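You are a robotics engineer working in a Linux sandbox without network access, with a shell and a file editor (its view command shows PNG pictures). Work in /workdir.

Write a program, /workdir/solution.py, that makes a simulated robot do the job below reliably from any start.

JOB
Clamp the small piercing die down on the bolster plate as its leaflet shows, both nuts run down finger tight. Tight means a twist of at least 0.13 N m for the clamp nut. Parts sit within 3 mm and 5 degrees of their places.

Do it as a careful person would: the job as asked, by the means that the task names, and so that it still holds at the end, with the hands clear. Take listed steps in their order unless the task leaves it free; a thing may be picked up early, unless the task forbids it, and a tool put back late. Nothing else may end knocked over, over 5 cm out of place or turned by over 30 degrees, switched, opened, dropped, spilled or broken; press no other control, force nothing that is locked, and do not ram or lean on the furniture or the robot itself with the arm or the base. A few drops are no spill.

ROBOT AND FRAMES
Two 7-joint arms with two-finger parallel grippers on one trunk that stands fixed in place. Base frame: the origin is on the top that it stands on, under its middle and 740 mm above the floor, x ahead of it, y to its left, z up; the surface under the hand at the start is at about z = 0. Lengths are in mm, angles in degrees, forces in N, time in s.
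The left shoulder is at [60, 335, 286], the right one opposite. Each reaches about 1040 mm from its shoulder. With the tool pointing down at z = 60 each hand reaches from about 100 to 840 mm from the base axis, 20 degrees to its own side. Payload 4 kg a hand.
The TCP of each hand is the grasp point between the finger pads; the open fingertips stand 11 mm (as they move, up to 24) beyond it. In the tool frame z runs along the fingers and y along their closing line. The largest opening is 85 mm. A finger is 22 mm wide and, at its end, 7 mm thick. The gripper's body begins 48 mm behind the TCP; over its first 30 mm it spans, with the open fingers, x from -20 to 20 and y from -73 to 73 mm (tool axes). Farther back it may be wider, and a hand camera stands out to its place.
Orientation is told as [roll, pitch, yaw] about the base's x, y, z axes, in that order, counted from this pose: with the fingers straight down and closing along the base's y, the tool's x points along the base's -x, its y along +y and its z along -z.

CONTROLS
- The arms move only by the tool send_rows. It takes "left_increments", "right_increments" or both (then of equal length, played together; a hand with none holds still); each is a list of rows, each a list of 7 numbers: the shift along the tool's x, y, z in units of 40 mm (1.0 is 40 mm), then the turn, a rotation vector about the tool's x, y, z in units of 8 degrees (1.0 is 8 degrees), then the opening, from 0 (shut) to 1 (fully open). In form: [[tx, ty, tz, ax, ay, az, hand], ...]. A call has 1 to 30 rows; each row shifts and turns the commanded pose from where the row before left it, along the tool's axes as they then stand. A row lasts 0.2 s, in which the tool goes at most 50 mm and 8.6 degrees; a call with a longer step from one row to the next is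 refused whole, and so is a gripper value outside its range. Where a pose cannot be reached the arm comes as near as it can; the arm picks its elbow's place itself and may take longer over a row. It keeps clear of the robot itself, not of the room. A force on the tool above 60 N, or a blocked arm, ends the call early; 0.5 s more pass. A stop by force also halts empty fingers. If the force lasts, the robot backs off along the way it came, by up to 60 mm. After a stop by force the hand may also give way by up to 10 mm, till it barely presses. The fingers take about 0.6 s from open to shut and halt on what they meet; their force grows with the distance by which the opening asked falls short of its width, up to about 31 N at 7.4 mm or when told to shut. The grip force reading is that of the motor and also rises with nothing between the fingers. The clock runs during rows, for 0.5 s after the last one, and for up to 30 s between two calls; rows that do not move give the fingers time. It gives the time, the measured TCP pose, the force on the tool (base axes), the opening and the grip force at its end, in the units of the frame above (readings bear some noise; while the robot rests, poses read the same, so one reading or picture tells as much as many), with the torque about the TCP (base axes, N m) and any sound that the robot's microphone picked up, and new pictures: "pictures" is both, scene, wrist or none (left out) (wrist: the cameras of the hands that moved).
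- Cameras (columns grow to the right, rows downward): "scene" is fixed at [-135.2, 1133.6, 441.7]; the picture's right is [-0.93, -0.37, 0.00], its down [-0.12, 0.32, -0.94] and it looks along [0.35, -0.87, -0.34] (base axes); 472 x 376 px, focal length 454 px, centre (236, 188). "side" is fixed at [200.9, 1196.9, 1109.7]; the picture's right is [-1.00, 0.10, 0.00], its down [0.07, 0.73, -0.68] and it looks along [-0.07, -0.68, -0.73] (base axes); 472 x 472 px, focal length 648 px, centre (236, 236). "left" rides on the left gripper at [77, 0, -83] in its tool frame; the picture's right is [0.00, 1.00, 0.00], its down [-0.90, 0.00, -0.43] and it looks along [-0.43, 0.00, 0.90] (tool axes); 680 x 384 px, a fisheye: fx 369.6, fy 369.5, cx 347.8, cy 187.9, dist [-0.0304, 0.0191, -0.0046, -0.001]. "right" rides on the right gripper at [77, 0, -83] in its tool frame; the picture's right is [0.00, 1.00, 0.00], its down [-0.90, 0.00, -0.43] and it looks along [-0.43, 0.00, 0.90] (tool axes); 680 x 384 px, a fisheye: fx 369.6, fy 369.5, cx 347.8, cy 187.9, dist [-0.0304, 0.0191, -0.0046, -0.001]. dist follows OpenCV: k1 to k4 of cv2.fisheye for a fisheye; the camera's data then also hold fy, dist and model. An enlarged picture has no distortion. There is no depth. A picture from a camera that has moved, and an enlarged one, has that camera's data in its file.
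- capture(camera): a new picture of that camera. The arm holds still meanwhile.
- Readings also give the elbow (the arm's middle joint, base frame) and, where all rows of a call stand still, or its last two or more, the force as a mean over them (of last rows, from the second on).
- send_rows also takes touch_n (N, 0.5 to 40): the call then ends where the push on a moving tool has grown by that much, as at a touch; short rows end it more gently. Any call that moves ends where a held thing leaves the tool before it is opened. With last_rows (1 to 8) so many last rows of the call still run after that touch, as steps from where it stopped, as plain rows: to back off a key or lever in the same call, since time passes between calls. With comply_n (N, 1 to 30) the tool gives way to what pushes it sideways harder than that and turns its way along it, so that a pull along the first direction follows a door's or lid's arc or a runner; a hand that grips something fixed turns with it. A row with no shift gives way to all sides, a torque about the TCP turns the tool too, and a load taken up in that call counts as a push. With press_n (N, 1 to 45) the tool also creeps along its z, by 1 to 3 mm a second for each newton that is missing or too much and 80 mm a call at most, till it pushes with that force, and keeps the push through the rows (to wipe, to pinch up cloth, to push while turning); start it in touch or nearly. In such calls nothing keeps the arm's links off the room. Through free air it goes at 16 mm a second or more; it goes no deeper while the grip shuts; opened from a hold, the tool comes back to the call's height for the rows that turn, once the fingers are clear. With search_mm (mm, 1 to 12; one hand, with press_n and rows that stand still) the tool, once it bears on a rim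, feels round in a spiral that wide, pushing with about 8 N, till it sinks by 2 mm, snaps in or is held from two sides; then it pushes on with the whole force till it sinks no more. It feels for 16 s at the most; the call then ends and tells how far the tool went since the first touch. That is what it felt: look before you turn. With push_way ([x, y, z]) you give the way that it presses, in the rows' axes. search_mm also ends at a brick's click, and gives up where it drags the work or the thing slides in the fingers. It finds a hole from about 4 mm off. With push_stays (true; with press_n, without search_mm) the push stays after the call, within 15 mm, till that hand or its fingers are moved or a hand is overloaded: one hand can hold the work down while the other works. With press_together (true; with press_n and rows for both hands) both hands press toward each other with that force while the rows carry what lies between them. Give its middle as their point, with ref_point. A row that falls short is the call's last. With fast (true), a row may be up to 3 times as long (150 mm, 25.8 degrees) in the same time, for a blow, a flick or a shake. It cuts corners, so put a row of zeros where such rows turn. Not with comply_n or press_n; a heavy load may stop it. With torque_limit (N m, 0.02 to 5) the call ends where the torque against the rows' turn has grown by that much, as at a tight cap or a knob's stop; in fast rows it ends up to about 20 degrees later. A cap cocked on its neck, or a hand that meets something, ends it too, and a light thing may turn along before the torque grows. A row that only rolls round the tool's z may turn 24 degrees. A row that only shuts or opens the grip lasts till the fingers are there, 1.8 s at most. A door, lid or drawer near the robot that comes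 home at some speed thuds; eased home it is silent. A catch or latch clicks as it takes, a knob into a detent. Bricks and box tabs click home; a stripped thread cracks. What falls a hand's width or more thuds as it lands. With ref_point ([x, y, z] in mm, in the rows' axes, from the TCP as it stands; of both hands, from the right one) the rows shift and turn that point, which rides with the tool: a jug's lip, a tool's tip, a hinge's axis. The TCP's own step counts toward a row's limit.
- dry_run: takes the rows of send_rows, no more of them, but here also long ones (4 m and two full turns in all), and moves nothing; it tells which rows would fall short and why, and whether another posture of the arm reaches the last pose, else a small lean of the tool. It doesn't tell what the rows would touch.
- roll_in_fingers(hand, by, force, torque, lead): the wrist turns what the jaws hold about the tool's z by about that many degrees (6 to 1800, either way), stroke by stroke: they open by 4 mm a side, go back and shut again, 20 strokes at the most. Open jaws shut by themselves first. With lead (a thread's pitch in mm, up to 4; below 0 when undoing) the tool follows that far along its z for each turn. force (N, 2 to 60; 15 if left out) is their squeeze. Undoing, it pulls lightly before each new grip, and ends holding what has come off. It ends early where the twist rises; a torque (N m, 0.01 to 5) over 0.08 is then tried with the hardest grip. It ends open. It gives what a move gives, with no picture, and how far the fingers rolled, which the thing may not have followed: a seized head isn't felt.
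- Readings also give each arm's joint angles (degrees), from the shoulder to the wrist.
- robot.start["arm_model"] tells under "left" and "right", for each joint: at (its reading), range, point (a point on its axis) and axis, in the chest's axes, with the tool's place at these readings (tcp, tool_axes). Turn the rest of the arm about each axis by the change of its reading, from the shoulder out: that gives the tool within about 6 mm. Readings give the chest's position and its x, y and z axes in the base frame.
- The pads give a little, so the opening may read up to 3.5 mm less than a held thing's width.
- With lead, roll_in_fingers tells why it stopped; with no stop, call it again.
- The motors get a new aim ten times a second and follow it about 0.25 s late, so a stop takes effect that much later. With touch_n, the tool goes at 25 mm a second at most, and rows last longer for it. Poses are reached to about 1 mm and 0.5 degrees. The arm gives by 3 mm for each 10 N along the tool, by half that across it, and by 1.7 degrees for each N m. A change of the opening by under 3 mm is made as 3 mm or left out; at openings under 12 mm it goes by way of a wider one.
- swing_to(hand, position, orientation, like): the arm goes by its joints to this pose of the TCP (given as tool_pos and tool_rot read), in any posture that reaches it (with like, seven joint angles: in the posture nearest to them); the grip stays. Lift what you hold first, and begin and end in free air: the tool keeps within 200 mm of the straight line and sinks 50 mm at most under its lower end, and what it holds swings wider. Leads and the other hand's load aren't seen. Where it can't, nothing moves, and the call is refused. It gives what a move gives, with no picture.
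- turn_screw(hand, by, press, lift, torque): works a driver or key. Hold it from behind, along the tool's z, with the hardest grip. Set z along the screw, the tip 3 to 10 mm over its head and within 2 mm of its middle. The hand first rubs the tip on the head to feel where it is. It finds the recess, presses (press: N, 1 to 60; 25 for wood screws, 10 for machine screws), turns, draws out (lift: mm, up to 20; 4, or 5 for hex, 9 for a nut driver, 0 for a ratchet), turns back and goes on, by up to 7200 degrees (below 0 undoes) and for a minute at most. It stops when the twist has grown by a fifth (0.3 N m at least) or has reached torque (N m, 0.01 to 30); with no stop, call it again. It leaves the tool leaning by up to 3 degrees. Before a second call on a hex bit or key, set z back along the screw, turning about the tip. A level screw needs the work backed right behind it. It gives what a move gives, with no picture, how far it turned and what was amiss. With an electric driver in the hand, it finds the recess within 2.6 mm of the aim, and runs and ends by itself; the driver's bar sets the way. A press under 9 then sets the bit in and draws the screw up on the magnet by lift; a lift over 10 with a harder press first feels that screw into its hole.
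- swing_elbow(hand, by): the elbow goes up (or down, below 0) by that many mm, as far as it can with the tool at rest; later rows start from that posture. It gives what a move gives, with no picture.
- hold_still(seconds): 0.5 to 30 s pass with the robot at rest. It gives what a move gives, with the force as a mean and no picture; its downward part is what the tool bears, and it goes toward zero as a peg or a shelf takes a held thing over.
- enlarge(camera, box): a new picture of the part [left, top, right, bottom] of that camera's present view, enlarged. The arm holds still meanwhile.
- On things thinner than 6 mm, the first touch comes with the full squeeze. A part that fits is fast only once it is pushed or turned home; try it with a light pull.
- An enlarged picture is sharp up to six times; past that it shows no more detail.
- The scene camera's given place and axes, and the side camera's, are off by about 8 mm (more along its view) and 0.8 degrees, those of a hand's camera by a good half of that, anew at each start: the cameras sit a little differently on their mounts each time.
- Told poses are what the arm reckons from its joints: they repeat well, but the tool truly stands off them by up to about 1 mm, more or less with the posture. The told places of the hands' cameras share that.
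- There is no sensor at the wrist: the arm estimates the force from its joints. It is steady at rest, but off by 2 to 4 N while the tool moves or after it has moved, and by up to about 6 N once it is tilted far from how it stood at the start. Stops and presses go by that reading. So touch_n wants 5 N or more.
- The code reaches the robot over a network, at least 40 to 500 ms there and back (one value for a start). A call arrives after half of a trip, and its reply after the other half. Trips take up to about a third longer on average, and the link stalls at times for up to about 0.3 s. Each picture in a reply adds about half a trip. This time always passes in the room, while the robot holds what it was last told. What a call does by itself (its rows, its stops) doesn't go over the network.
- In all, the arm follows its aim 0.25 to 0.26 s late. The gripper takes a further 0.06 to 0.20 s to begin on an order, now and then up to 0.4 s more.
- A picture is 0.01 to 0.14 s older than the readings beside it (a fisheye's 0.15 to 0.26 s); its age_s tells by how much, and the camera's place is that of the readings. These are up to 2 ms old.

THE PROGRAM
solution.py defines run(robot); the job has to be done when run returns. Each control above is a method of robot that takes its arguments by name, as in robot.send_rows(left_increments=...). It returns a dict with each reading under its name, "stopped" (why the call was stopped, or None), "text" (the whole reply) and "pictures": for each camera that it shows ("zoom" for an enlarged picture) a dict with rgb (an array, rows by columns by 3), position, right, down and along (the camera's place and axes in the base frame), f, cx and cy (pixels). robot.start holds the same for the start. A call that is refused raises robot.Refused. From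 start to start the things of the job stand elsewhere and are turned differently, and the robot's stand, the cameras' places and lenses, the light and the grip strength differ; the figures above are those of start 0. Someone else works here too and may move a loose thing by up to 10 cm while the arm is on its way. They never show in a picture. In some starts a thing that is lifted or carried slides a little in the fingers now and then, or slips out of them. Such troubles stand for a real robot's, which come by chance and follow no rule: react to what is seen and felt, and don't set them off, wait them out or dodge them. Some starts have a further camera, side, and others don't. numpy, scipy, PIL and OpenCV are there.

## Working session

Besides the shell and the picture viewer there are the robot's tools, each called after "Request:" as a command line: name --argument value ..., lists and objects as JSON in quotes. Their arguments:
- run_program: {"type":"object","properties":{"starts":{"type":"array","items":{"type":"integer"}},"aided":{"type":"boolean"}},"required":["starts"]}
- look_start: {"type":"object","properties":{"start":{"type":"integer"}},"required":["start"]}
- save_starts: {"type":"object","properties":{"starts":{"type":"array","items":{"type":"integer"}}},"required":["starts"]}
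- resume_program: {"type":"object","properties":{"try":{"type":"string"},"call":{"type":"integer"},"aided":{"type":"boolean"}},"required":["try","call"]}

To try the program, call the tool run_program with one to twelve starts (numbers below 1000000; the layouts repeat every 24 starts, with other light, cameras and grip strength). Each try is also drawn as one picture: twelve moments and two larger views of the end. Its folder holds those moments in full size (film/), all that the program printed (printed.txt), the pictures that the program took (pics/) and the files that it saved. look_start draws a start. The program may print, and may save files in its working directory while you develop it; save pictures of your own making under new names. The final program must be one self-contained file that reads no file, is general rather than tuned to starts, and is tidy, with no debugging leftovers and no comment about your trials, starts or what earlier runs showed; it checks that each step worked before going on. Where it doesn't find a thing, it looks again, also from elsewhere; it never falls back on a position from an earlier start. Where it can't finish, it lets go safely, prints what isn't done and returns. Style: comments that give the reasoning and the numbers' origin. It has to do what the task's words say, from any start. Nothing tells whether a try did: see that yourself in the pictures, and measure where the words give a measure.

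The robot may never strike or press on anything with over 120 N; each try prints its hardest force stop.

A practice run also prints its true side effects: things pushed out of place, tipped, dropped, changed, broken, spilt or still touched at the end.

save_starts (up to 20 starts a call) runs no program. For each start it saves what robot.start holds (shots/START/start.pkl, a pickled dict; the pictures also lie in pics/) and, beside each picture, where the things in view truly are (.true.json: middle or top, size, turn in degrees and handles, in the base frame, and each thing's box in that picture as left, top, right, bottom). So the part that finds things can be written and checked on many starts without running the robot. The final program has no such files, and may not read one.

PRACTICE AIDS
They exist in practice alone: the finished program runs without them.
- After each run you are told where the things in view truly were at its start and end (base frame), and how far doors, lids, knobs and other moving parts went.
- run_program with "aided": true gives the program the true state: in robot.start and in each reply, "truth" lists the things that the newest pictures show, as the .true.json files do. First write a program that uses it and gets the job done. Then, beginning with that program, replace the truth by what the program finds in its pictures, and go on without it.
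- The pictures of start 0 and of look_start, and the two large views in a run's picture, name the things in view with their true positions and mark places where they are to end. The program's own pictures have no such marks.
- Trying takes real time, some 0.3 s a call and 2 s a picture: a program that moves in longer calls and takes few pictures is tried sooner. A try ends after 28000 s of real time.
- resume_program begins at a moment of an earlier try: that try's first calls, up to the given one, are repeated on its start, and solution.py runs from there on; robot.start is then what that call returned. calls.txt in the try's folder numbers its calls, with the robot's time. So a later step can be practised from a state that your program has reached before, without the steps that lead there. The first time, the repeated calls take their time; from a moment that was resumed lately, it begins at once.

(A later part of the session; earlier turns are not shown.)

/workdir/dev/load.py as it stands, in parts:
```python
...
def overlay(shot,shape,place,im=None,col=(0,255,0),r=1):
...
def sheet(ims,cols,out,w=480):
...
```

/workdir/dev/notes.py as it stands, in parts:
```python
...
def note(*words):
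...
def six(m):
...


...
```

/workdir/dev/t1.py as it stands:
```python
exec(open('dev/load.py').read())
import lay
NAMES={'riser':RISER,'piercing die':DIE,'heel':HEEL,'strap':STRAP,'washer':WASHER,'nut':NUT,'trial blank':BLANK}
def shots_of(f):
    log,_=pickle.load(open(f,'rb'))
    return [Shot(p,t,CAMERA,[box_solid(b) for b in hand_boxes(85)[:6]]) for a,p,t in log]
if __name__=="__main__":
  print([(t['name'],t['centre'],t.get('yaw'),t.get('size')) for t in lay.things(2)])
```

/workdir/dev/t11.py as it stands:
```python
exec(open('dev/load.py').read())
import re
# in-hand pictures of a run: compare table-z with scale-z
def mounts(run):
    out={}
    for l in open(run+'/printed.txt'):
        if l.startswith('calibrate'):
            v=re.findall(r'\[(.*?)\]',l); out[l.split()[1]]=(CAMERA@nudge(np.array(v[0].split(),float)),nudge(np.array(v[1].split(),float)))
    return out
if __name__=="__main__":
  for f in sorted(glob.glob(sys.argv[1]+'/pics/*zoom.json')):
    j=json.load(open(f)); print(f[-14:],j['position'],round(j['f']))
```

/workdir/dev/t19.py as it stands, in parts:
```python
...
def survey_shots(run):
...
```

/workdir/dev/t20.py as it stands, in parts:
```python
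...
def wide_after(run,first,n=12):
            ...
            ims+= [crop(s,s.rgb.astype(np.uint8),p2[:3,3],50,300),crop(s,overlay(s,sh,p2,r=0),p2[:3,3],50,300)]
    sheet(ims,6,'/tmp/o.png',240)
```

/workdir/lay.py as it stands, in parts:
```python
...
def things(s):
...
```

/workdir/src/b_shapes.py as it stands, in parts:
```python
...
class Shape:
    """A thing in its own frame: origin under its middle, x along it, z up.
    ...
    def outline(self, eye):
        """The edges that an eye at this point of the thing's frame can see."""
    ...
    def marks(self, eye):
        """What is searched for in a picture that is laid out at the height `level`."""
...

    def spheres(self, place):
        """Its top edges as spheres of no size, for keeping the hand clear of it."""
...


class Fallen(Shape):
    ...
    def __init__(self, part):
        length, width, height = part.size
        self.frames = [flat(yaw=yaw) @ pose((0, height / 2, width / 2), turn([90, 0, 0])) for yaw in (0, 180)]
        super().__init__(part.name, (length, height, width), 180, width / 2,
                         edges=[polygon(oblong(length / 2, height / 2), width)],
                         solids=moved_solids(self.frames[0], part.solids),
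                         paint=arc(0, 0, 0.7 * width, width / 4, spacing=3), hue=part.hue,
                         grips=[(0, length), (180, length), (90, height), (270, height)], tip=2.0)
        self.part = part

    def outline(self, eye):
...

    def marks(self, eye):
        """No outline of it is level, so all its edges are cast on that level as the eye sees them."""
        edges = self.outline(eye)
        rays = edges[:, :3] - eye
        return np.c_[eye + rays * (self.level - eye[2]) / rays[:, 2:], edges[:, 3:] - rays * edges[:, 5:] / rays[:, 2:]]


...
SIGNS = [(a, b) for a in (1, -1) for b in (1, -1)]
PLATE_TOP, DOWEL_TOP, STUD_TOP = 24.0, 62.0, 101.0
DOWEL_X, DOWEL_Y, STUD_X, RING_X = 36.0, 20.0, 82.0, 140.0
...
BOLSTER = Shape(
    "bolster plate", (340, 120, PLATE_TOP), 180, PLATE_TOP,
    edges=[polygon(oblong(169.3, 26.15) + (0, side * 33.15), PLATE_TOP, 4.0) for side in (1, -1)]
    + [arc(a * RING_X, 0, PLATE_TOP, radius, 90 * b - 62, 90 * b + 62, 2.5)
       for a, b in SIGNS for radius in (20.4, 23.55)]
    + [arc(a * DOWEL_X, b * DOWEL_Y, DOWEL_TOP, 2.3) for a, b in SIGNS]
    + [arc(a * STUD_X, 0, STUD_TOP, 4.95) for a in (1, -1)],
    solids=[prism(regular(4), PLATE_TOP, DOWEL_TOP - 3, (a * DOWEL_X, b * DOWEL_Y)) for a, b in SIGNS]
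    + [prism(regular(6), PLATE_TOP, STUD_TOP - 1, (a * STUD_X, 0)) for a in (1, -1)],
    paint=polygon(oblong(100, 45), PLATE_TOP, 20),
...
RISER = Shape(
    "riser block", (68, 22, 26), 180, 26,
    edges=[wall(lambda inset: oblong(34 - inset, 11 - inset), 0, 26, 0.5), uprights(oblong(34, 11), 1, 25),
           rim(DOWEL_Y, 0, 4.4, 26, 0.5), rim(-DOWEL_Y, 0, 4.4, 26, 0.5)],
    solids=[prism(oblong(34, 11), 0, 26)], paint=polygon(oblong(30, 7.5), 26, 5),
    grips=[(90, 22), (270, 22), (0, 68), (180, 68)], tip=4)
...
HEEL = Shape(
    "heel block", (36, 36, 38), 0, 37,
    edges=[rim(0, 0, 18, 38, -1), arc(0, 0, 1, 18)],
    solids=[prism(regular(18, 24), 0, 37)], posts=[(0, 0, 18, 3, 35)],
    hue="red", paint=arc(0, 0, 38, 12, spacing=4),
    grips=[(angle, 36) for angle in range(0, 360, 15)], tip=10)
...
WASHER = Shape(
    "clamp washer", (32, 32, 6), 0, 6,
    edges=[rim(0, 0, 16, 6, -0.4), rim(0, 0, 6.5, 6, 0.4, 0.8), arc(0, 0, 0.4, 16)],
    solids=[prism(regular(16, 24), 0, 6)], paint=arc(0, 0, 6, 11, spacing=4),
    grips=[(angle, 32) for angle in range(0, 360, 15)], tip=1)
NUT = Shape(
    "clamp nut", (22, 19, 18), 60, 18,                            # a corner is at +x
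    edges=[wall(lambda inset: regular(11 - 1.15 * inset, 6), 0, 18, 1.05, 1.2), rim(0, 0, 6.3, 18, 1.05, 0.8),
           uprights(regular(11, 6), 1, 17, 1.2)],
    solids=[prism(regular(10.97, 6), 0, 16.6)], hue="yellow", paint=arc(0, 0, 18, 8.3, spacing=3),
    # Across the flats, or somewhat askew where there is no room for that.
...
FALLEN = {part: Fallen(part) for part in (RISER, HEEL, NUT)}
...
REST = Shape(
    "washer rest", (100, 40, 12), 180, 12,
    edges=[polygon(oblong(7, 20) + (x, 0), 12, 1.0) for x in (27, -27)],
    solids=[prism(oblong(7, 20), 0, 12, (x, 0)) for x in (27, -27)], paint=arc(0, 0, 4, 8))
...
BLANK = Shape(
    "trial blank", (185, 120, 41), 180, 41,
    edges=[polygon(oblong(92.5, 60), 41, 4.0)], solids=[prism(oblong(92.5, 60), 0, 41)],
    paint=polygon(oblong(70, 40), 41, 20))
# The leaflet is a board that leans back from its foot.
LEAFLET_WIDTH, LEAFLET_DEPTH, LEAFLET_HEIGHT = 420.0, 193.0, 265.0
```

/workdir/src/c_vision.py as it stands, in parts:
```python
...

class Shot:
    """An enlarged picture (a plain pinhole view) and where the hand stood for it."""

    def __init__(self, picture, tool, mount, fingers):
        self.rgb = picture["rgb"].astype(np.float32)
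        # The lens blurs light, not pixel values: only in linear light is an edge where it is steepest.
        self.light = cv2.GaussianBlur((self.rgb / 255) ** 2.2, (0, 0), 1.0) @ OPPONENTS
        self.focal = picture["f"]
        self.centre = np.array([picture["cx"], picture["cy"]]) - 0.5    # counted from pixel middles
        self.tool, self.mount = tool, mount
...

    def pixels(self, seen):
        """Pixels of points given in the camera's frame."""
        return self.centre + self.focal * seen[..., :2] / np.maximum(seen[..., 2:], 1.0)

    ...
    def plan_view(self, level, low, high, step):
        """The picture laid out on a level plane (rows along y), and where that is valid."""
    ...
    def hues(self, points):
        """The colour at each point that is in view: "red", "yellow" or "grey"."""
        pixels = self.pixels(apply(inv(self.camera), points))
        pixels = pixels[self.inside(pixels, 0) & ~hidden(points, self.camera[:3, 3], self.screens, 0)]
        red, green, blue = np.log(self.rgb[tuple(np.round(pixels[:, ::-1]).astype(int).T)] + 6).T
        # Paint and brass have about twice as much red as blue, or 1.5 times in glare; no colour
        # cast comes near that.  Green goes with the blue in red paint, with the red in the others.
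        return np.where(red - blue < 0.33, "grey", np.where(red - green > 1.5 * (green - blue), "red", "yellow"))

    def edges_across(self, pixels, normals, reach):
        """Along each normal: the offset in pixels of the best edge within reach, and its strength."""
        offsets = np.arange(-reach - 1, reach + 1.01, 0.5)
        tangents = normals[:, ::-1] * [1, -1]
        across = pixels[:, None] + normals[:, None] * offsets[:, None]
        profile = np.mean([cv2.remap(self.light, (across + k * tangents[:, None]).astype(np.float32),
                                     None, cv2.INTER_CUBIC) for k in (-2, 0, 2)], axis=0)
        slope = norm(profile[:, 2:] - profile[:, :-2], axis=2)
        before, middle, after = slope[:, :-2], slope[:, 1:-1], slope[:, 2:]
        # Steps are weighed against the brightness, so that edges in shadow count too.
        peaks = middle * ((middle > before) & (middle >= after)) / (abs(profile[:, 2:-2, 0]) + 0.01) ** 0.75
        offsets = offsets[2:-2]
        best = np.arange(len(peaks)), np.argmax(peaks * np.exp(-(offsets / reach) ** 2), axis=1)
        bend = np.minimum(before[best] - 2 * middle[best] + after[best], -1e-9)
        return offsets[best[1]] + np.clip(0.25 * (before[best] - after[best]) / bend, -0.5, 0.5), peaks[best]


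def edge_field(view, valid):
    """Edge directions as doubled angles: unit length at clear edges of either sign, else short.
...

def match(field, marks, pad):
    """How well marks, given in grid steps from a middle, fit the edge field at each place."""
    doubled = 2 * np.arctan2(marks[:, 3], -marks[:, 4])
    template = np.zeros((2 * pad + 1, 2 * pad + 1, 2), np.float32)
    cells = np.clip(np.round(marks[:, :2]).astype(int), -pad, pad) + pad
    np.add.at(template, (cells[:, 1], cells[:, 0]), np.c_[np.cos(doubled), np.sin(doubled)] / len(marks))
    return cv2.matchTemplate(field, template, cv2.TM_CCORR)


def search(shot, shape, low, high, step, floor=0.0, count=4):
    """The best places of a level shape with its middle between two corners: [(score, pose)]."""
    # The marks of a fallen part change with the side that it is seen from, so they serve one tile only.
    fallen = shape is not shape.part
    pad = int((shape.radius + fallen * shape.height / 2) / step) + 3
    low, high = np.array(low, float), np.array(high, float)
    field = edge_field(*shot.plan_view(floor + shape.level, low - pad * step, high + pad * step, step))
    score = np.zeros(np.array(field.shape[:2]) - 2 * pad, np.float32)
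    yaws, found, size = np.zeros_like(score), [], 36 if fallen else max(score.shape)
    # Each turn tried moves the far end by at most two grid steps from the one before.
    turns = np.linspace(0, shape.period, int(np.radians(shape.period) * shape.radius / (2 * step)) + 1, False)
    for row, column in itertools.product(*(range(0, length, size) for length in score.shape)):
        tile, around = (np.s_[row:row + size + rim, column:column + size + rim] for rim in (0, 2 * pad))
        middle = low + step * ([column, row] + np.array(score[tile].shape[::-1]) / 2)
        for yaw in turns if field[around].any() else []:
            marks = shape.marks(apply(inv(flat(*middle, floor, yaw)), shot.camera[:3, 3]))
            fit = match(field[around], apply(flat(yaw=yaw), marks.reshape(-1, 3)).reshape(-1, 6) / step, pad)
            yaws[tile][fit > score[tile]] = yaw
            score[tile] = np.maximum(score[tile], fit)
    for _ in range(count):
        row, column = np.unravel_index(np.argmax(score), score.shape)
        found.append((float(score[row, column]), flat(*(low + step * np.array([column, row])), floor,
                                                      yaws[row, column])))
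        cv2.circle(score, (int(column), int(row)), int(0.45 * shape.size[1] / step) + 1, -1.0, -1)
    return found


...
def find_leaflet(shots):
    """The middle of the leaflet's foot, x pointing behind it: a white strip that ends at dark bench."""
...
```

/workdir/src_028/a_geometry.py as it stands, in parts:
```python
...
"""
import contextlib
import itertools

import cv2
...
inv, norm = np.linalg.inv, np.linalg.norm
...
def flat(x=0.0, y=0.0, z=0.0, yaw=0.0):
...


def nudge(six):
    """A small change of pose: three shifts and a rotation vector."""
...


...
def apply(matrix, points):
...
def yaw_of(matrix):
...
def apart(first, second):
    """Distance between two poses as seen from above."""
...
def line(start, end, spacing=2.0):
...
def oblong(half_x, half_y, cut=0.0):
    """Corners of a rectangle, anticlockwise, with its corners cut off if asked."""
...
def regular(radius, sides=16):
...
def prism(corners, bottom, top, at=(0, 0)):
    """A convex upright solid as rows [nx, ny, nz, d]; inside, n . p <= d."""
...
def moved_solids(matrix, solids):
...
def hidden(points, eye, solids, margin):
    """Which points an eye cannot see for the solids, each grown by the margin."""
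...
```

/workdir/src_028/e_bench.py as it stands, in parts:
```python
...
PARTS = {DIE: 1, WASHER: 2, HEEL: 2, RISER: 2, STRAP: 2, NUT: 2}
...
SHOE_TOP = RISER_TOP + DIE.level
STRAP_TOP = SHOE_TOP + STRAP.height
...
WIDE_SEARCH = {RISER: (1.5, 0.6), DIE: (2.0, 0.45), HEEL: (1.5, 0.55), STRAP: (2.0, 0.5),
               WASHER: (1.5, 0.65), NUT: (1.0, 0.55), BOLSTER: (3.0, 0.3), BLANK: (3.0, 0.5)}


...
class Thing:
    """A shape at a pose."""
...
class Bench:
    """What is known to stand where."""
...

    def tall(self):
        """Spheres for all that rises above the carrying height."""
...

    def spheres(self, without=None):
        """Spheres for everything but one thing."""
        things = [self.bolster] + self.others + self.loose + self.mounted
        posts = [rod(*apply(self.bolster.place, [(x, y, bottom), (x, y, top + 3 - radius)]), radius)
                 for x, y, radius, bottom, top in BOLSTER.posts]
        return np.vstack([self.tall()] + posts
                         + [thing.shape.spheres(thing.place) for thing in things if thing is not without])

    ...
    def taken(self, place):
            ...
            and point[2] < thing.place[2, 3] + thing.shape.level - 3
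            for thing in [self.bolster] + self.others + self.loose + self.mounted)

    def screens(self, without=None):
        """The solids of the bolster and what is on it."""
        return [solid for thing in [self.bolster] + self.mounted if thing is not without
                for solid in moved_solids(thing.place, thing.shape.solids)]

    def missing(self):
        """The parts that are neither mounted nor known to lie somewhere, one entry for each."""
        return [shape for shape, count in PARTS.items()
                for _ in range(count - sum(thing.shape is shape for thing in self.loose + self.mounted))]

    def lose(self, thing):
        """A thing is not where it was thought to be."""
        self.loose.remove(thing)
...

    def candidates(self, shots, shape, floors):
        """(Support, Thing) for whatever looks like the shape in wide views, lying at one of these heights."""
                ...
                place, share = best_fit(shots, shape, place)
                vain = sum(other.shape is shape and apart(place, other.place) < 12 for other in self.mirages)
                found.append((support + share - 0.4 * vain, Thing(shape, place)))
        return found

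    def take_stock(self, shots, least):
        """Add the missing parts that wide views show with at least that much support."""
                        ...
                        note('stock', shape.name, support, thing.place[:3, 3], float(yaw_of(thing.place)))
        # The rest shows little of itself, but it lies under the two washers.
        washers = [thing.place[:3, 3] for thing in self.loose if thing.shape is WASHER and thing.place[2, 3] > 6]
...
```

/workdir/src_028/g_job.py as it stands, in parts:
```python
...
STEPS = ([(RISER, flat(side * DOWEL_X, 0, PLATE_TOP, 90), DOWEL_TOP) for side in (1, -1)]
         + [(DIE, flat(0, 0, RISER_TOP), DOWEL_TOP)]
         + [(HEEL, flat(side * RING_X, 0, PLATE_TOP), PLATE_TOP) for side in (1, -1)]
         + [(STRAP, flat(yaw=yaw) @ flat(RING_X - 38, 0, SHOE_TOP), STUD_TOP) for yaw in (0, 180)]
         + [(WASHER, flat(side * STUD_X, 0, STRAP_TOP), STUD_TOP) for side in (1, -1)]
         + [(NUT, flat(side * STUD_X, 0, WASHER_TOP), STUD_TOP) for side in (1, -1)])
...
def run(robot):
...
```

View /tmp/o1.png

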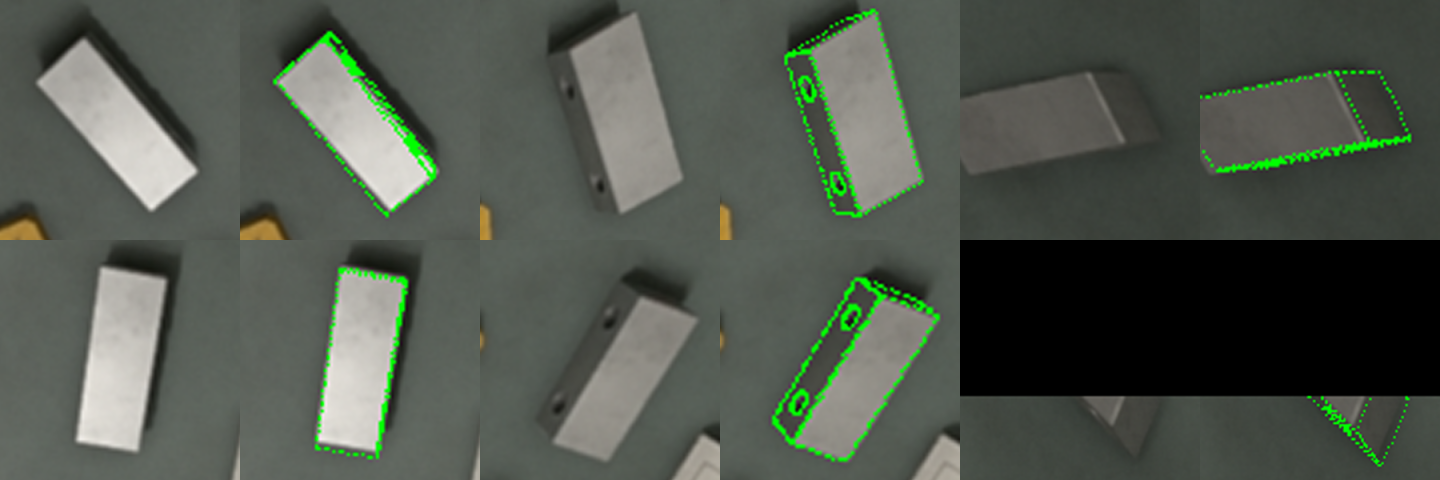

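```bash
cd /workdir && python3 - <<'EOF'
p='src/b_shapes.py'; s=open(p).read()
s=s.replace('''        """No outline of it is level, so all its edges are cast on that level as the eye sees them."""
        edges = self.outline(eye)
''','''        """No outline of it is level, so its upper edges are cast on that level as the eye sees them."""
        edges = self.outline(eye)
        edges = edges[edges[:, 2] > 0.45 * self.height]
''')
s=s.replace("180, width / 2,\n","180, 0.8 * width,\n")
open(p,'w').write(s)
p='src/c_vision.py'; s=open(p).read()
s=s.replace('''def match(field, marks, pad):
    """How well marks, given in grid steps from a middle, fit the edge field at each place."""
    doubled = 2 * np.arctan2(marks[:, 3], -marks[:, 4])
''','''def match(field, marks, pad, balanced):
    """How well marks, given in grid steps from a middle, fit the edge field at each place.

    Balanced marks count as much across as along, so that mere stripes do not fit them.
    """
    doubled = 2 * np.arctan2(marks[:, 3], -marks[:, 4])
    ways = np.c_[np.cos(doubled), np.sin(doubled)]
    weights = ways - balanced * ways.mean(axis=0)
''')
s=s.replace("np.c_[np.cos(doubled), np.sin(doubled)] / len(marks))","weights / (weights * ways).sum())")
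s=s.replace("/ step, pad)\n","/ step, pad, fallen)\n")
s=s.replace("fallen * shape.height / 2","fallen * shape.height / 3")
open(p,'w').write(s)
EOF
python3 dev/t20.py 028_start12 riser 407 549 101 12 > /tmp/a.txt & python3 - <<'EOF'
import subprocess
s=open('/workdir/dev/t20.py').read().replace('/tmp/o.png','/tmp/o2.png'); open('/tmp/t20b.py','w').write(s)
print(subprocess.run('cd /workdir && python3 /tmp/t20b.py 028_start3 nut 510 77 529 12',shell=True,capture_output=True,text=True).stdout)
EOF
wait; cat /tmp/a.txt; python3 -c "
import cv2,numpy as np
cv2.imwrite('/tmp/o.png',np.vstack([cv2.imread('/tmp/o.png'),cv2.imread('/tmp/o2.png')]))"
```

```text
596 12.4s 0.53 0.53 0.51 0.50 0.49c 0.49 0.48 0.47 0.47 0.46 0.46 0.45
    local 0.35 0.86 [518.88  87.08  -0.    -0.     0.    94.44]
601 11.1s 0.59 0.51 0.50 0.48 0.48 0.48 0.48 0.47 0.46 0.46 0.46 0.46
606 14.0s 0.61 0.59 0.58 0.58 0.57 0.56 0.55 0.54 0.54 0.54 0.52 0.51
    local 0.34 0.42 [510.9   83.91  -0.     0.    -0.     0.75]
619 14.3s 0.58 0.57 0.55 0.54 0.51 0.50 0.50 0.49c 0.49 0.49 0.48 0.48
622 12.8s 0.59 0.56 0.53 0.50 0.50 0.49c 0.49c 0.49 0.48 0.48 0.48 0.48
    local 0.46 0.79 [509.29  78.05   0.     0.     0.   162.86]
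626 14.6s 0.58 0.58 0.57 0.56 0.53 0.53 0.53 0.53 0.53 0.52 0.52 0.51
    local 0.38 0.42 [505.24  68.81  -0.     0.     0.   149.21]
630 14.6s 0.58c* 0.57 0.55c 0.51 0.51 0.50 0.50 0.50 0.50 0.48 0.48 0.47c
    local 0.55 0.78 [509.31  77.6    0.    -0.    -0.   162.48]
633 13.2s 0.58 0.53 0.52 0.52 0.50 0.50 0.49 0.49 0.48c 0.48 0.48 0.47
    local 0.44 0.76 [508.98  77.62   0.     0.     0.   161.66]
638 14.0s 0.61 0.57 0.55 0.54 0.54 0.53 0.53 0.52 0.52 0.51 0.51 0.51
    local 0.34 0.49 [510.88  76.94  -0.    -0.     0.   142.26]
651 13.2s 0.56 0.56 0.54c 0.54 0.50 0.49 0.49 0.49 0.49 0.48 0.48 0.47
655 12.4s 0.57 0.48 0.47 0.46 0.45 0.44 0.44 0.44 0.43 0.43 0.43 0.43
660 13.6s 0.61 0.61 0.56 0.56 0.54 0.54 0.53c 0.53 0.52 0.52c 0.51 0.51
    local 0.36 0.38 [517.28  80.47  -0.    -0.    -0.    15.2 ]

138 11.4s 0.65c* 0.57c 0.53 0.52c 0.48c 0.48c 0.47c 0.47c 0.46 0.45c 0.44c 0.43c
    local 0.68 0.52 [406.76 548.57  -0.     0.     0.    90.36]
142 10.9s 0.69c* 0.59c 0.52 0.47c 0.46c 0.44c 0.43c 0.42c 0.42c 0.41c 0.41c 0.41c
    local 0.69 0.78 [406.19 549.43   0.     0.     0.    90.19]
148 13.8s 0.76c* 0.58c 0.53 0.53c 0.51c 0.51c 0.50 0.50c 0.50c 0.50c 0.48c 0.48c
    local 0.77 0.73 [406.8  549.96   0.    -0.    -0.    89.64]
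162 12.9s 0.64c 0.64c 0.58c 0.57c 0.55c 0.53c 0.53c 0.48c 0.48c 0.46c 0.45c 0.44c
165 12.4s 0.60c 0.59c 0.50c 0.50c 0.50 0.49c 0.47 0.46c 0.45c 0.43c 0.43c 0.42c
169 13.4s 0.62c 0.57c 0.56c 0.53c 0.51c 0.51c 0.47c 0.44 0.44c 0.44c 0.42c 0.42c
174 13.9s 0.66c 0.63c 0.60c 0.53c 0.51c 0.49c 0.47c 0.45c 0.45c 0.45c 0.45c 0.44c
177 11.4s 0.56c 0.56c 0.53 0.52 0.51c 0.51c 0.47c 0.44c 0.41 0.40c 0.40 0.40c
181 13.1s 0.56c 0.56c 0.56c 0.56c 0.53c 0.52c 0.51 0.47c 0.45c 0.45c 0.44c 0.43c
196 10.3s 0.79c* 0.74c 0.62c 0.56c 0.55 0.53c 0.52c 0.51 0.51c 0.49c 0.48 0.48c
    local 0.88 0.82 [407.36 548.42  -0.    -0.    -0.    90.28]
200 11.2s 0.76c* 0.54c 0.51c 0.47 0.47c 0.43c 0.43 0.42c 0.40 0.39c 0.39c 0.39
    local 0.75 0.73 [406.76 549.8   -0.     0.    -0.    89.93]
205 14.2s 0.58c 0.57c 0.56c 0.54c 0.53c 0.53c 0.51c 0.50c 0.49c 0.48c 0.48 0.48c
```

View /tmp/o.png

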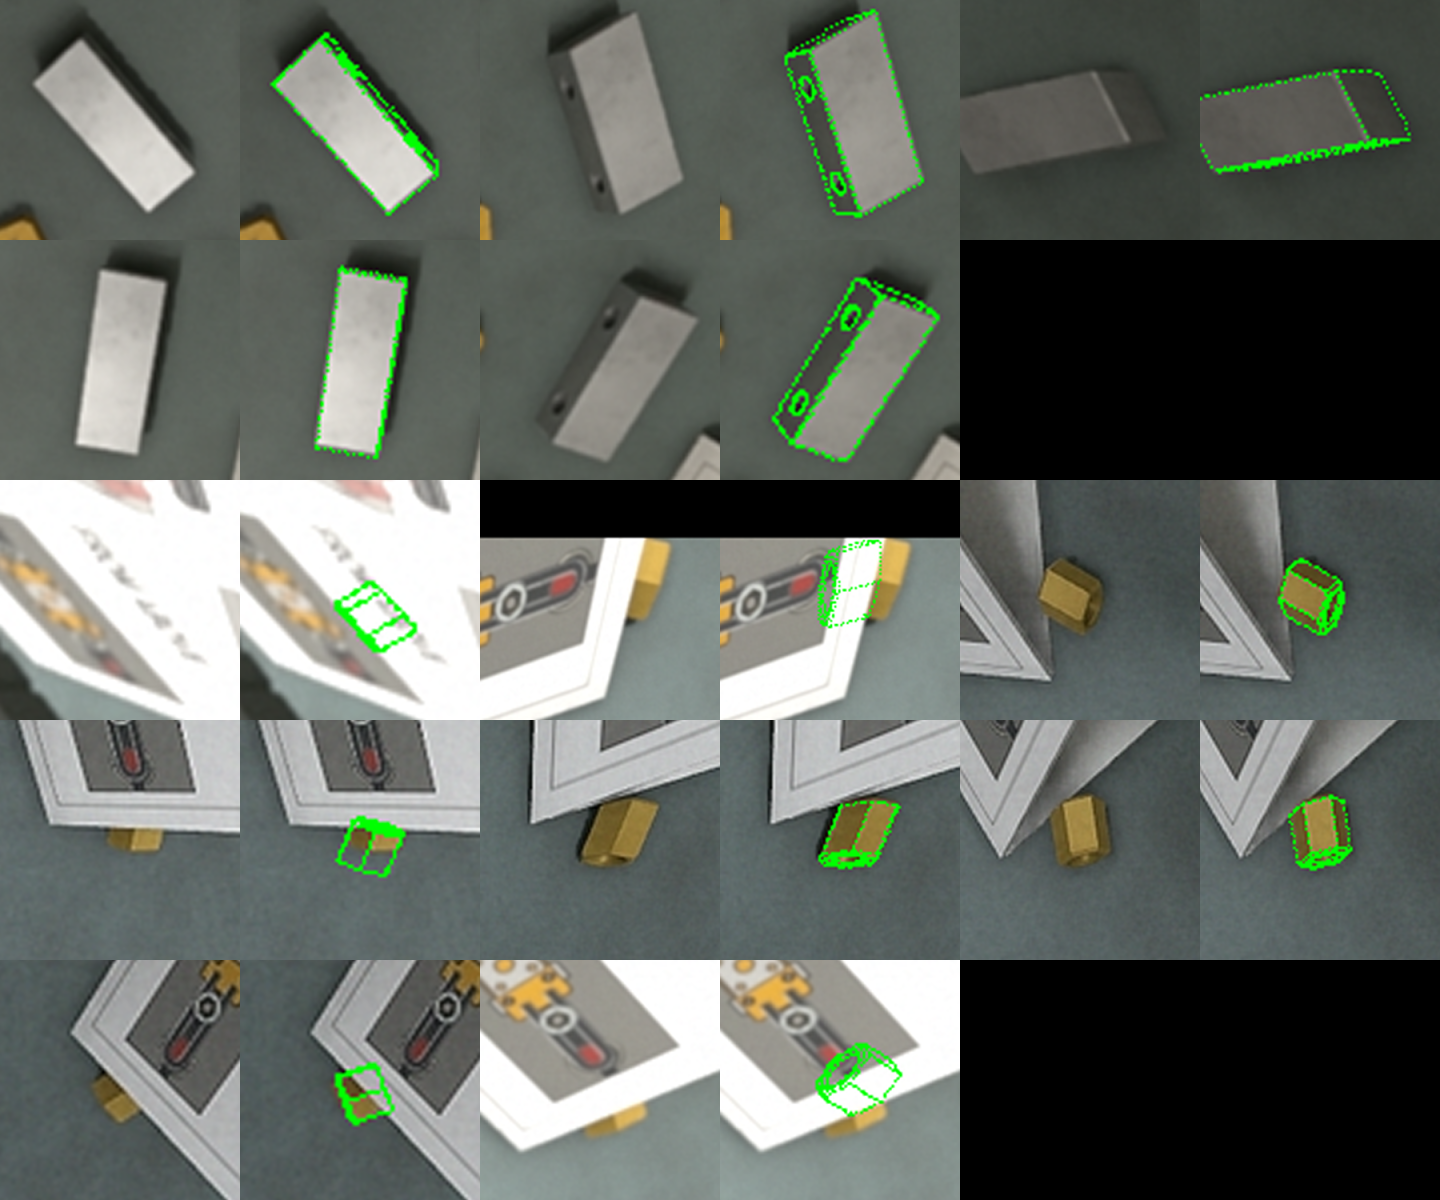

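```bash
cd /workdir
python3 - <<'EOF'
p='src/b_shapes.py'; s=open(p).read()
s=s.replace('''    solids=[prism(regular(4), PLATE_TOP, DOWEL_TOP - 3, (a * DOWEL_X, b * DOWEL_Y)) for a, b in SIGNS]
''','''    solids=[prism(oblong(168, 58), 0, PLATE_TOP - 2)]
    + [prism(regular(4), PLATE_TOP, DOWEL_TOP - 3, (a * DOWEL_X, b * DOWEL_Y)) for a, b in SIGNS]
''')
s=s.replace('''LEAFLET_WIDTH, LEAFLET_DEPTH, LEAFLET_HEIGHT = 420.0, 193.0, 265.0
''','''LEAFLET_WIDTH, LEAFLET_DEPTH, LEAFLET_HEIGHT = 420.0, 193.0, 265.0
LEAFLET_SOLID = moved_solids(nudge((0, 0, 0, 90, 0, 0)), [prism(
    [(0, 0), (LEAFLET_DEPTH, 0), (LEAFLET_DEPTH, LEAFLET_HEIGHT)], -LEAFLET_WIDTH / 2, LEAFLET_WIDTH / 2)])
''')
open(p,'w').write(s)

p='src/c_vision.py'; s=open(p).read()
s=s.replace('''class Shot:
''','''def hue_of(rgb):
    """"red", "yellow" or "grey" for each pixel."""
    red, green, blue = np.moveaxis(np.log(rgb + 6), -1, 0)
    # Paint and brass have about twice as much red as blue, or 1.5 times in glare; no colour
    # cast comes near that.  Green goes with the blue in red paint, with the red in the others.
    return np.where(red - blue < 0.33, "grey", np.where(red - green > 1.5 * (green - blue), "red", "yellow"))


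class Shot:
''',1).replace('''    """"red", "yellow" or "grey" for each pixel."""''','''    """For each pixel: "red", "yellow" or "grey"."""''').replace('''"grey"."""
    red, green''','''"grey" (which takes in the green bench)."""
    red, green''')
a=s.index('        red, green, blue = np.log(self.rgb[tuple'); b=s.index('    def edges_across')
s=s[:a]+'''        return hue_of(self.rgb[tuple(np.round(pixels[:, ::-1]).astype(int).T)])

'''+s[b:]
s=s.replace('''        """The colour at each point that is in view: "red", "yellow" or "grey"."""''','''        """The colour at each point that is in view."""''')
s=s.replace('''    def pixels(self, seen):''','''    def behind(self, solids):
        """The same shot, with more things known to block the view."""
        shot = copy.copy(self)
        shot.screens = self.screens + solids
        return shot

    def pixels(self, seen):''')
s=s.replace('''    field = edge_field(*shot.plan_view(floor + shape.level, low - pad * step, high + pad * step, step))
    score = np.zeros(np.array(field.shape[:2]) - 2 * pad, np.float32)
''','''    view, valid = shot.plan_view(floor + shape.level, low - pad * step, high + pad * step, step)
    field = edge_field(view, valid)
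    # Its outline is weaker, too, so it is only sought where its colour shows.
    likely = valid & (hue_of(view) == shape.hue) if fallen else np.ones_like(valid)
    likely = cv2.dilate(likely.astype(np.uint8), np.ones((5, 5)))[pad:-pad, pad:-pad]
    score = np.zeros(likely.shape, np.float32)
''')
s=s.replace('''for yaw in turns if field[around].any() else []:''','''for yaw in turns if likely[tile].any() else []:''')
s=s.replace('''            fit = match(field[around], apply(flat(yaw=yaw), marks.reshape(-1, 3)).reshape(-1, 6) / step, pad, fallen)
''','''            marks = apply(flat(yaw=yaw), marks.reshape(-1, 3)).reshape(-1, 6) / step
            fit = likely[tile] * match(field[around], marks, pad, fallen)
''')
open(p,'w').write(s)

p='src/a_geometry.py'; s=open(p).read()
s=s.replace("import contextlib\n","import contextlib\nimport copy\n")
open(p,'w').write(s)

p='src/e_bench.py'; s=open(p).read()
s=s.replace('''BOLSTER: (3.0, 0.3), BLANK: (3.0, 0.5)}
''','''BOLSTER: (3.0, 0.3), BLANK: (3.0, 0.5),
               FALLEN[RISER]: (1.5, 0.55), FALLEN[HEEL]: (1.5, 0.25), FALLEN[NUT]: (1.0, 0.25)}
BEYOND_DOUBT = 1.6                     # no false find in wide views has that much support
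''')
a=s.index('    def screens(self'); b=s.index('    def lose(self')
s=s[:a]+'''    def screens(self, without=None):
        """The solids of everything but one thing."""
        return moved_solids(self.leaflet, LEAFLET_SOLID) + [
            solid for thing in self.things() if thing is not without and not thing.doubtful
            for solid in moved_solids(thing.place, thing.shape.solids)]

    def missing(self):
        """The parts that are neither mounted nor known to lie somewhere, one entry for each."""
        return [part for part, count in PARTS.items()
                for _ in range(count - sum(thing.shape.part is part for thing in self.things()))]

'''+s[b:]
s=s.replace('''    def tall(self):''','''    def things(self):
        return [self.bolster] + self.others + self.loose + self.mounted

    def tall(self):''')
s=s.replace('''        things = [self.bolster] + self.others + self.loose + self.mounted
        posts''','''        posts''')
s=s.replace('''[thing.shape.spheres(thing.place) for thing in things if thing is not without])''','''[thing.shape.spheres(thing.place) for thing in self.things() if thing is not without])''')
s=s.replace('''            for thing in [self.bolster] + self.others + self.loose + self.mounted)
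''','''            for thing in self.things())
''')
a=s.index('    def take_stock(self'); b=s.index('        # The rest shows little')
s=s[:a]+'''    def admit(self, found, least):
        """Add those of the candidates that have enough support, as long as their kind is missing."""
        for support, thing in sorted(found, key=lambda find: -find[0]):
            part = thing.shape.part
            if support > least and part in self.missing() and not any(
                    other.shape.part is part and apart(thing.place, other.place) < 0.8 * part.size[1]
                    for other in self.things()):
                thing.doubtful = support < BEYOND_DOUBT or thing.shape is not part
                self.loose.append(thing)
                note('stock', part.name, thing.shape is not part, support, thing.place[:3, 3], float(yaw_of(thing.place)))

    def take_stock(self, shots, least):
        """Add the missing parts that wide views show with at least that much support."""
        for part in dict.fromkeys(self.missing()):
            # Parts stand on the bench, and washers lie on their rest.
            found = self.candidates(shots, part, [0, REST.height] if part is WASHER else [0])
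            self.admit(found, BEYOND_DOUBT)
            if part in self.missing():
                # One that has fallen may lie on the bolster, or on its side, and half hidden.
                views = [shot.behind(self.screens()) for shot in shots]
                found += self.candidates(views, part, [PLATE_TOP, SHOE_TOP, STRAP_TOP])
                if part in FALLEN:
                    found += self.candidates(views, FALLEN[part], [0, PLATE_TOP, SHOE_TOP])
                self.admit(found, least)
'''+s[b:]
s=s.replace('''                vain = sum(other.shape is shape and apart(place, other.place) < 12 for other in self.mirages)
                found.append((support + share - 0.4 * vain, Thing(shape, place)))''','''                vain = sum(other.shape is shape and apart(place, other.place) < 12 for other in self.mirages)
                # A patch of colour that nothing else explains makes up for the weak outline of a fallen part.
                patch = shape is not shape.part and shape.hue != "grey"
                found.append((support + share + 0.3 * patch - 0.4 * vain, Thing(shape, place)))''')
open(p,'w').write(s)
EOF
cat > dev/t21.py <<'EOF'
# candidates for a fallen part in the wide views after a call: dev/t21.py RUN shape first n nmounted
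exec(open('dev/t20.py').read().split("if __name__=='__main__'")[0])
run='runs/'+sys.argv[1]; part=NAMES[sys.argv[2]]; shots,M=wide_after(run,int(sys.argv[3]),int(sys.argv[4])); b=Bench(); b.bolster=Thing(BOLSTER,M['right'][1])
b.mounted=[Thing(s[0],b.bolster.place@s[1]) for s in STEPS[:int(sys.argv[5])]]
for l in open(run+'/printed.txt'):
    if l.startswith('leaflet'):
        v=re.findall(r'-?\d+\.?\d*',l); b.leaflet=flat(float(v[0]),float(v[1]),0,float(v[2]))
    if l.startswith('PLAN'): break
    if l.startswith('stock') and int(sys.argv[5])==0:
        n=[k for k in SHAPES if k in l][0]; v=[float(x) for x in re.findall(r'-?\d+\.?\d*',l)]; b.loose.append(Thing(SHAPES[n],flat(*v[1:5])))
if b.loose: b.loose=[t for t in b.loose if not (t.shape is part and norm(t.place[:2,3]-(407,549))<30)]
for k in range(0,len(shots),3):
    views=[s.behind(b.screens()) for s in shots[k:k+3]]; t0=time.time()
    for sh,fl in ((part,[0]),(part,[PLATE_TOP,SHOE_TOP,STRAP_TOP]),(FALLEN[part],[0,PLATE_TOP,SHOE_TOP])):
        print(k,sh is part,f'{time.time()-t0:.0f}s',[(round(a,2),t.place[:3,3].round().tolist()) for a,t in sorted(b.candidates(views if fl!=[0] else shots[k:k+3],sh,fl),key=lambda f:-f[0])[:5]],flush=True)
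EOF
python3 dev/t21.py 028_start12 riser 101 9 0 > /tmp/a.txt & python3 dev/t21.py 028_start3 nut 529 9 10; wait; cat /tmp/a.txt
```

```text
0 True 0s []
0 True 1s []
0 False 2s [(1.35, [383.0, -40.0, 0.0]), (1.18, [368.0, 225.0, 62.0]), (1.07, [408.0, -39.0, -0.0]), (0.95, [315.0, 262.0, 62.0]), (0.94, [373.0, 257.0, 62.0])]
3 True 0s [(1.03, [509.0, 78.0, -0.0])]
3 True 1s []
3 False 2s [(1.24, [404.0, -38.0, 0.0]), (1.24, [360.0, 130.0, 62.0]), (1.12, [325.0, 213.0, 62.0]), (1.12, [457.0, -256.0, 0.0]), (1.06, [368.0, 227.0, 62.0])]
6 True 0s []
6 True 2s []
6 False 3s [(1.43, [459.0, -255.0, 0.0]), (1.36, [404.0, -90.0, 0.0]), (1.33, [407.0, -39.0, -0.0]), (1.28, [332.0, 130.0, 62.0]), (1.24, [508.0, 75.0, 0.0])]
0 True 0s [(1.03, [180.0, 283.0, 0.0])]
0 True 3s []
0 False 4s [(1.61, [407.0, 549.0, -0.0])]
3 True 0s [(1.0, [509.0, -268.0, -0.0]), (0.97, [509.0, -212.0, -0.0])]
3 True 3s []
3 False 5s [(1.19, [511.0, -272.0, -0.0]), (1.08, [511.0, -197.0, -0.0]), (0.94, [232.0, -242.0, -0.0]), (0.68, [284.0, -333.0, -0.0])]
6 True 0s [(0.91, [509.0, -195.0, -0.0])]
6 True 3s []
6 False 5s [(1.3, [303.0, 329.0, 62.0])]
```

```bash
cd /workdir && grep -m3 -n leaflet runs/028_start3/printed.txt; python3 - <<'EOF'
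exec(open('dev/t20.py').read().split("if __name__=='__main__'")[0])
print([(t['name'],t['centre'],t.get('yaw'),t.get('size')) for t in lay.things(3) if t['name'] in ('clamping leaflet','blank stand','trial blank','side gauge','die insert')])
run='runs/028_start3'; shots,M=wide_after(run,529,9); b=Bench(); b.bolster=Thing(BOLSTER,M['right'][1])
b.mounted=[Thing(s[0],b.bolster.place@s[1]) for s in STEPS[:10]]
for l in open(run+'/printed.txt'):
    if l.startswith('leaflet'):
        v=re.findall(r'-?\d+\.?\d*',l); b.leaflet=flat(float(v[0]),float(v[1]),0,float(v[2]))
ims=[]
for s in (shots[4],shots[6],shots[7]):
    v=s.behind(b.screens()); view,valid=v.plan_view(15,(200,-300),(620,320),1.0)
    im=view.copy(); im[~valid]*=0.4; y=valid&(hue_of(view)=='yellow'); im[y]=(255,0,255); ims+=[view.astype(np.uint8),im.astype(np.uint8)]
sheet(ims,3*2,'/tmp/o.png',320)
EOF
```

```text
3:leaflet [460. 288.] 5.0 [array([ 332. , -302.6])]
[('blank stand', [346.0, -305.0, 20.0], -90.0, [140.0, 80.0, 40.0]), ('clamping leaflet', [556.0, 304.0, 133.0], -85.0, [420.0, 193.0, 265.0]), ('die insert', [226.0, -285.0, 7.0], 90.0, [48.0, 30.0, 14.0]), ('trial blank', [331.0, -305.0, 40.0], -90.0, [185.0, 120.0, 1.0])]
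```

View /tmp/o.png

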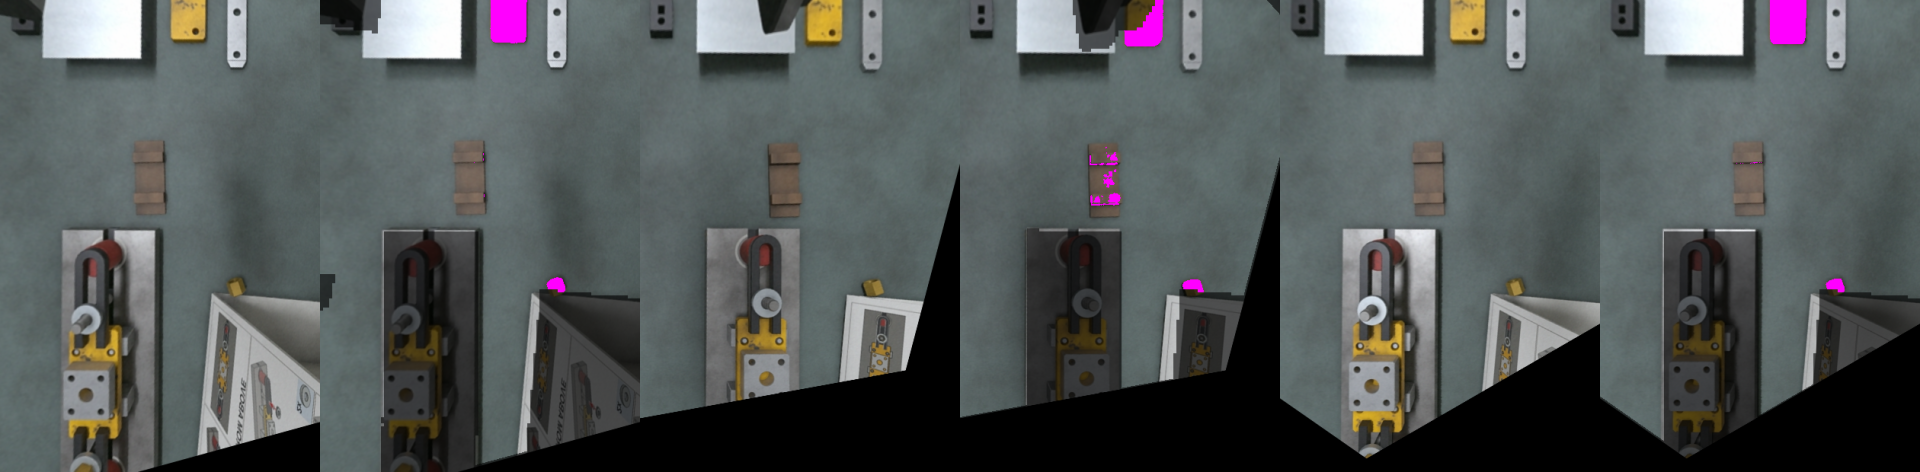

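```bash
cd /workdir && cat > dev/t22.py <<'EOF'
exec(open('dev/t19.py').read().split("if __name__=='__main__'")[0])
def true_leaflet(s):
    t=[t for t in lay.things(s%24) if t['name']=='clamping leaflet'][0]; return flat(*t['centre'][:2],0,t['yaw']+90)@flat(-96.5)
if __name__=='__main__':
  ims=[]
  for run in ('028_start3','028_start5'):
    shots,M=survey_shots('runs/'+run); L=true_leaflet(int(run.split('start')[1]))
    sh=Shape('l',(193,420,265),360,0,[line((0,-210,0),(0,210,0),10)]+[line((0,y,0),(193,y,265),10) for y in (210,-210)]+[line((0,y,0),(193,y,0),10) for y in (210,-210)]+[line((193,-210,265),(193,210,265),10)],[],np.zeros((1,3)))
    print(six(inv(L)@find_leaflet(shots)[1]))
    ims+=[overlay(s,sh,L,r=1) for s in (shots[0],shots[2],shots[4],shots[5])]
  sheet(ims,2,'/tmp/o.png',900)
EOF
python3 dev/t22.py
```

```text
[-0.27 -4.58  0.    0.    0.   -0.  ]
[ 1.66 -5.63  0.    0.    0.    0.  ]
```

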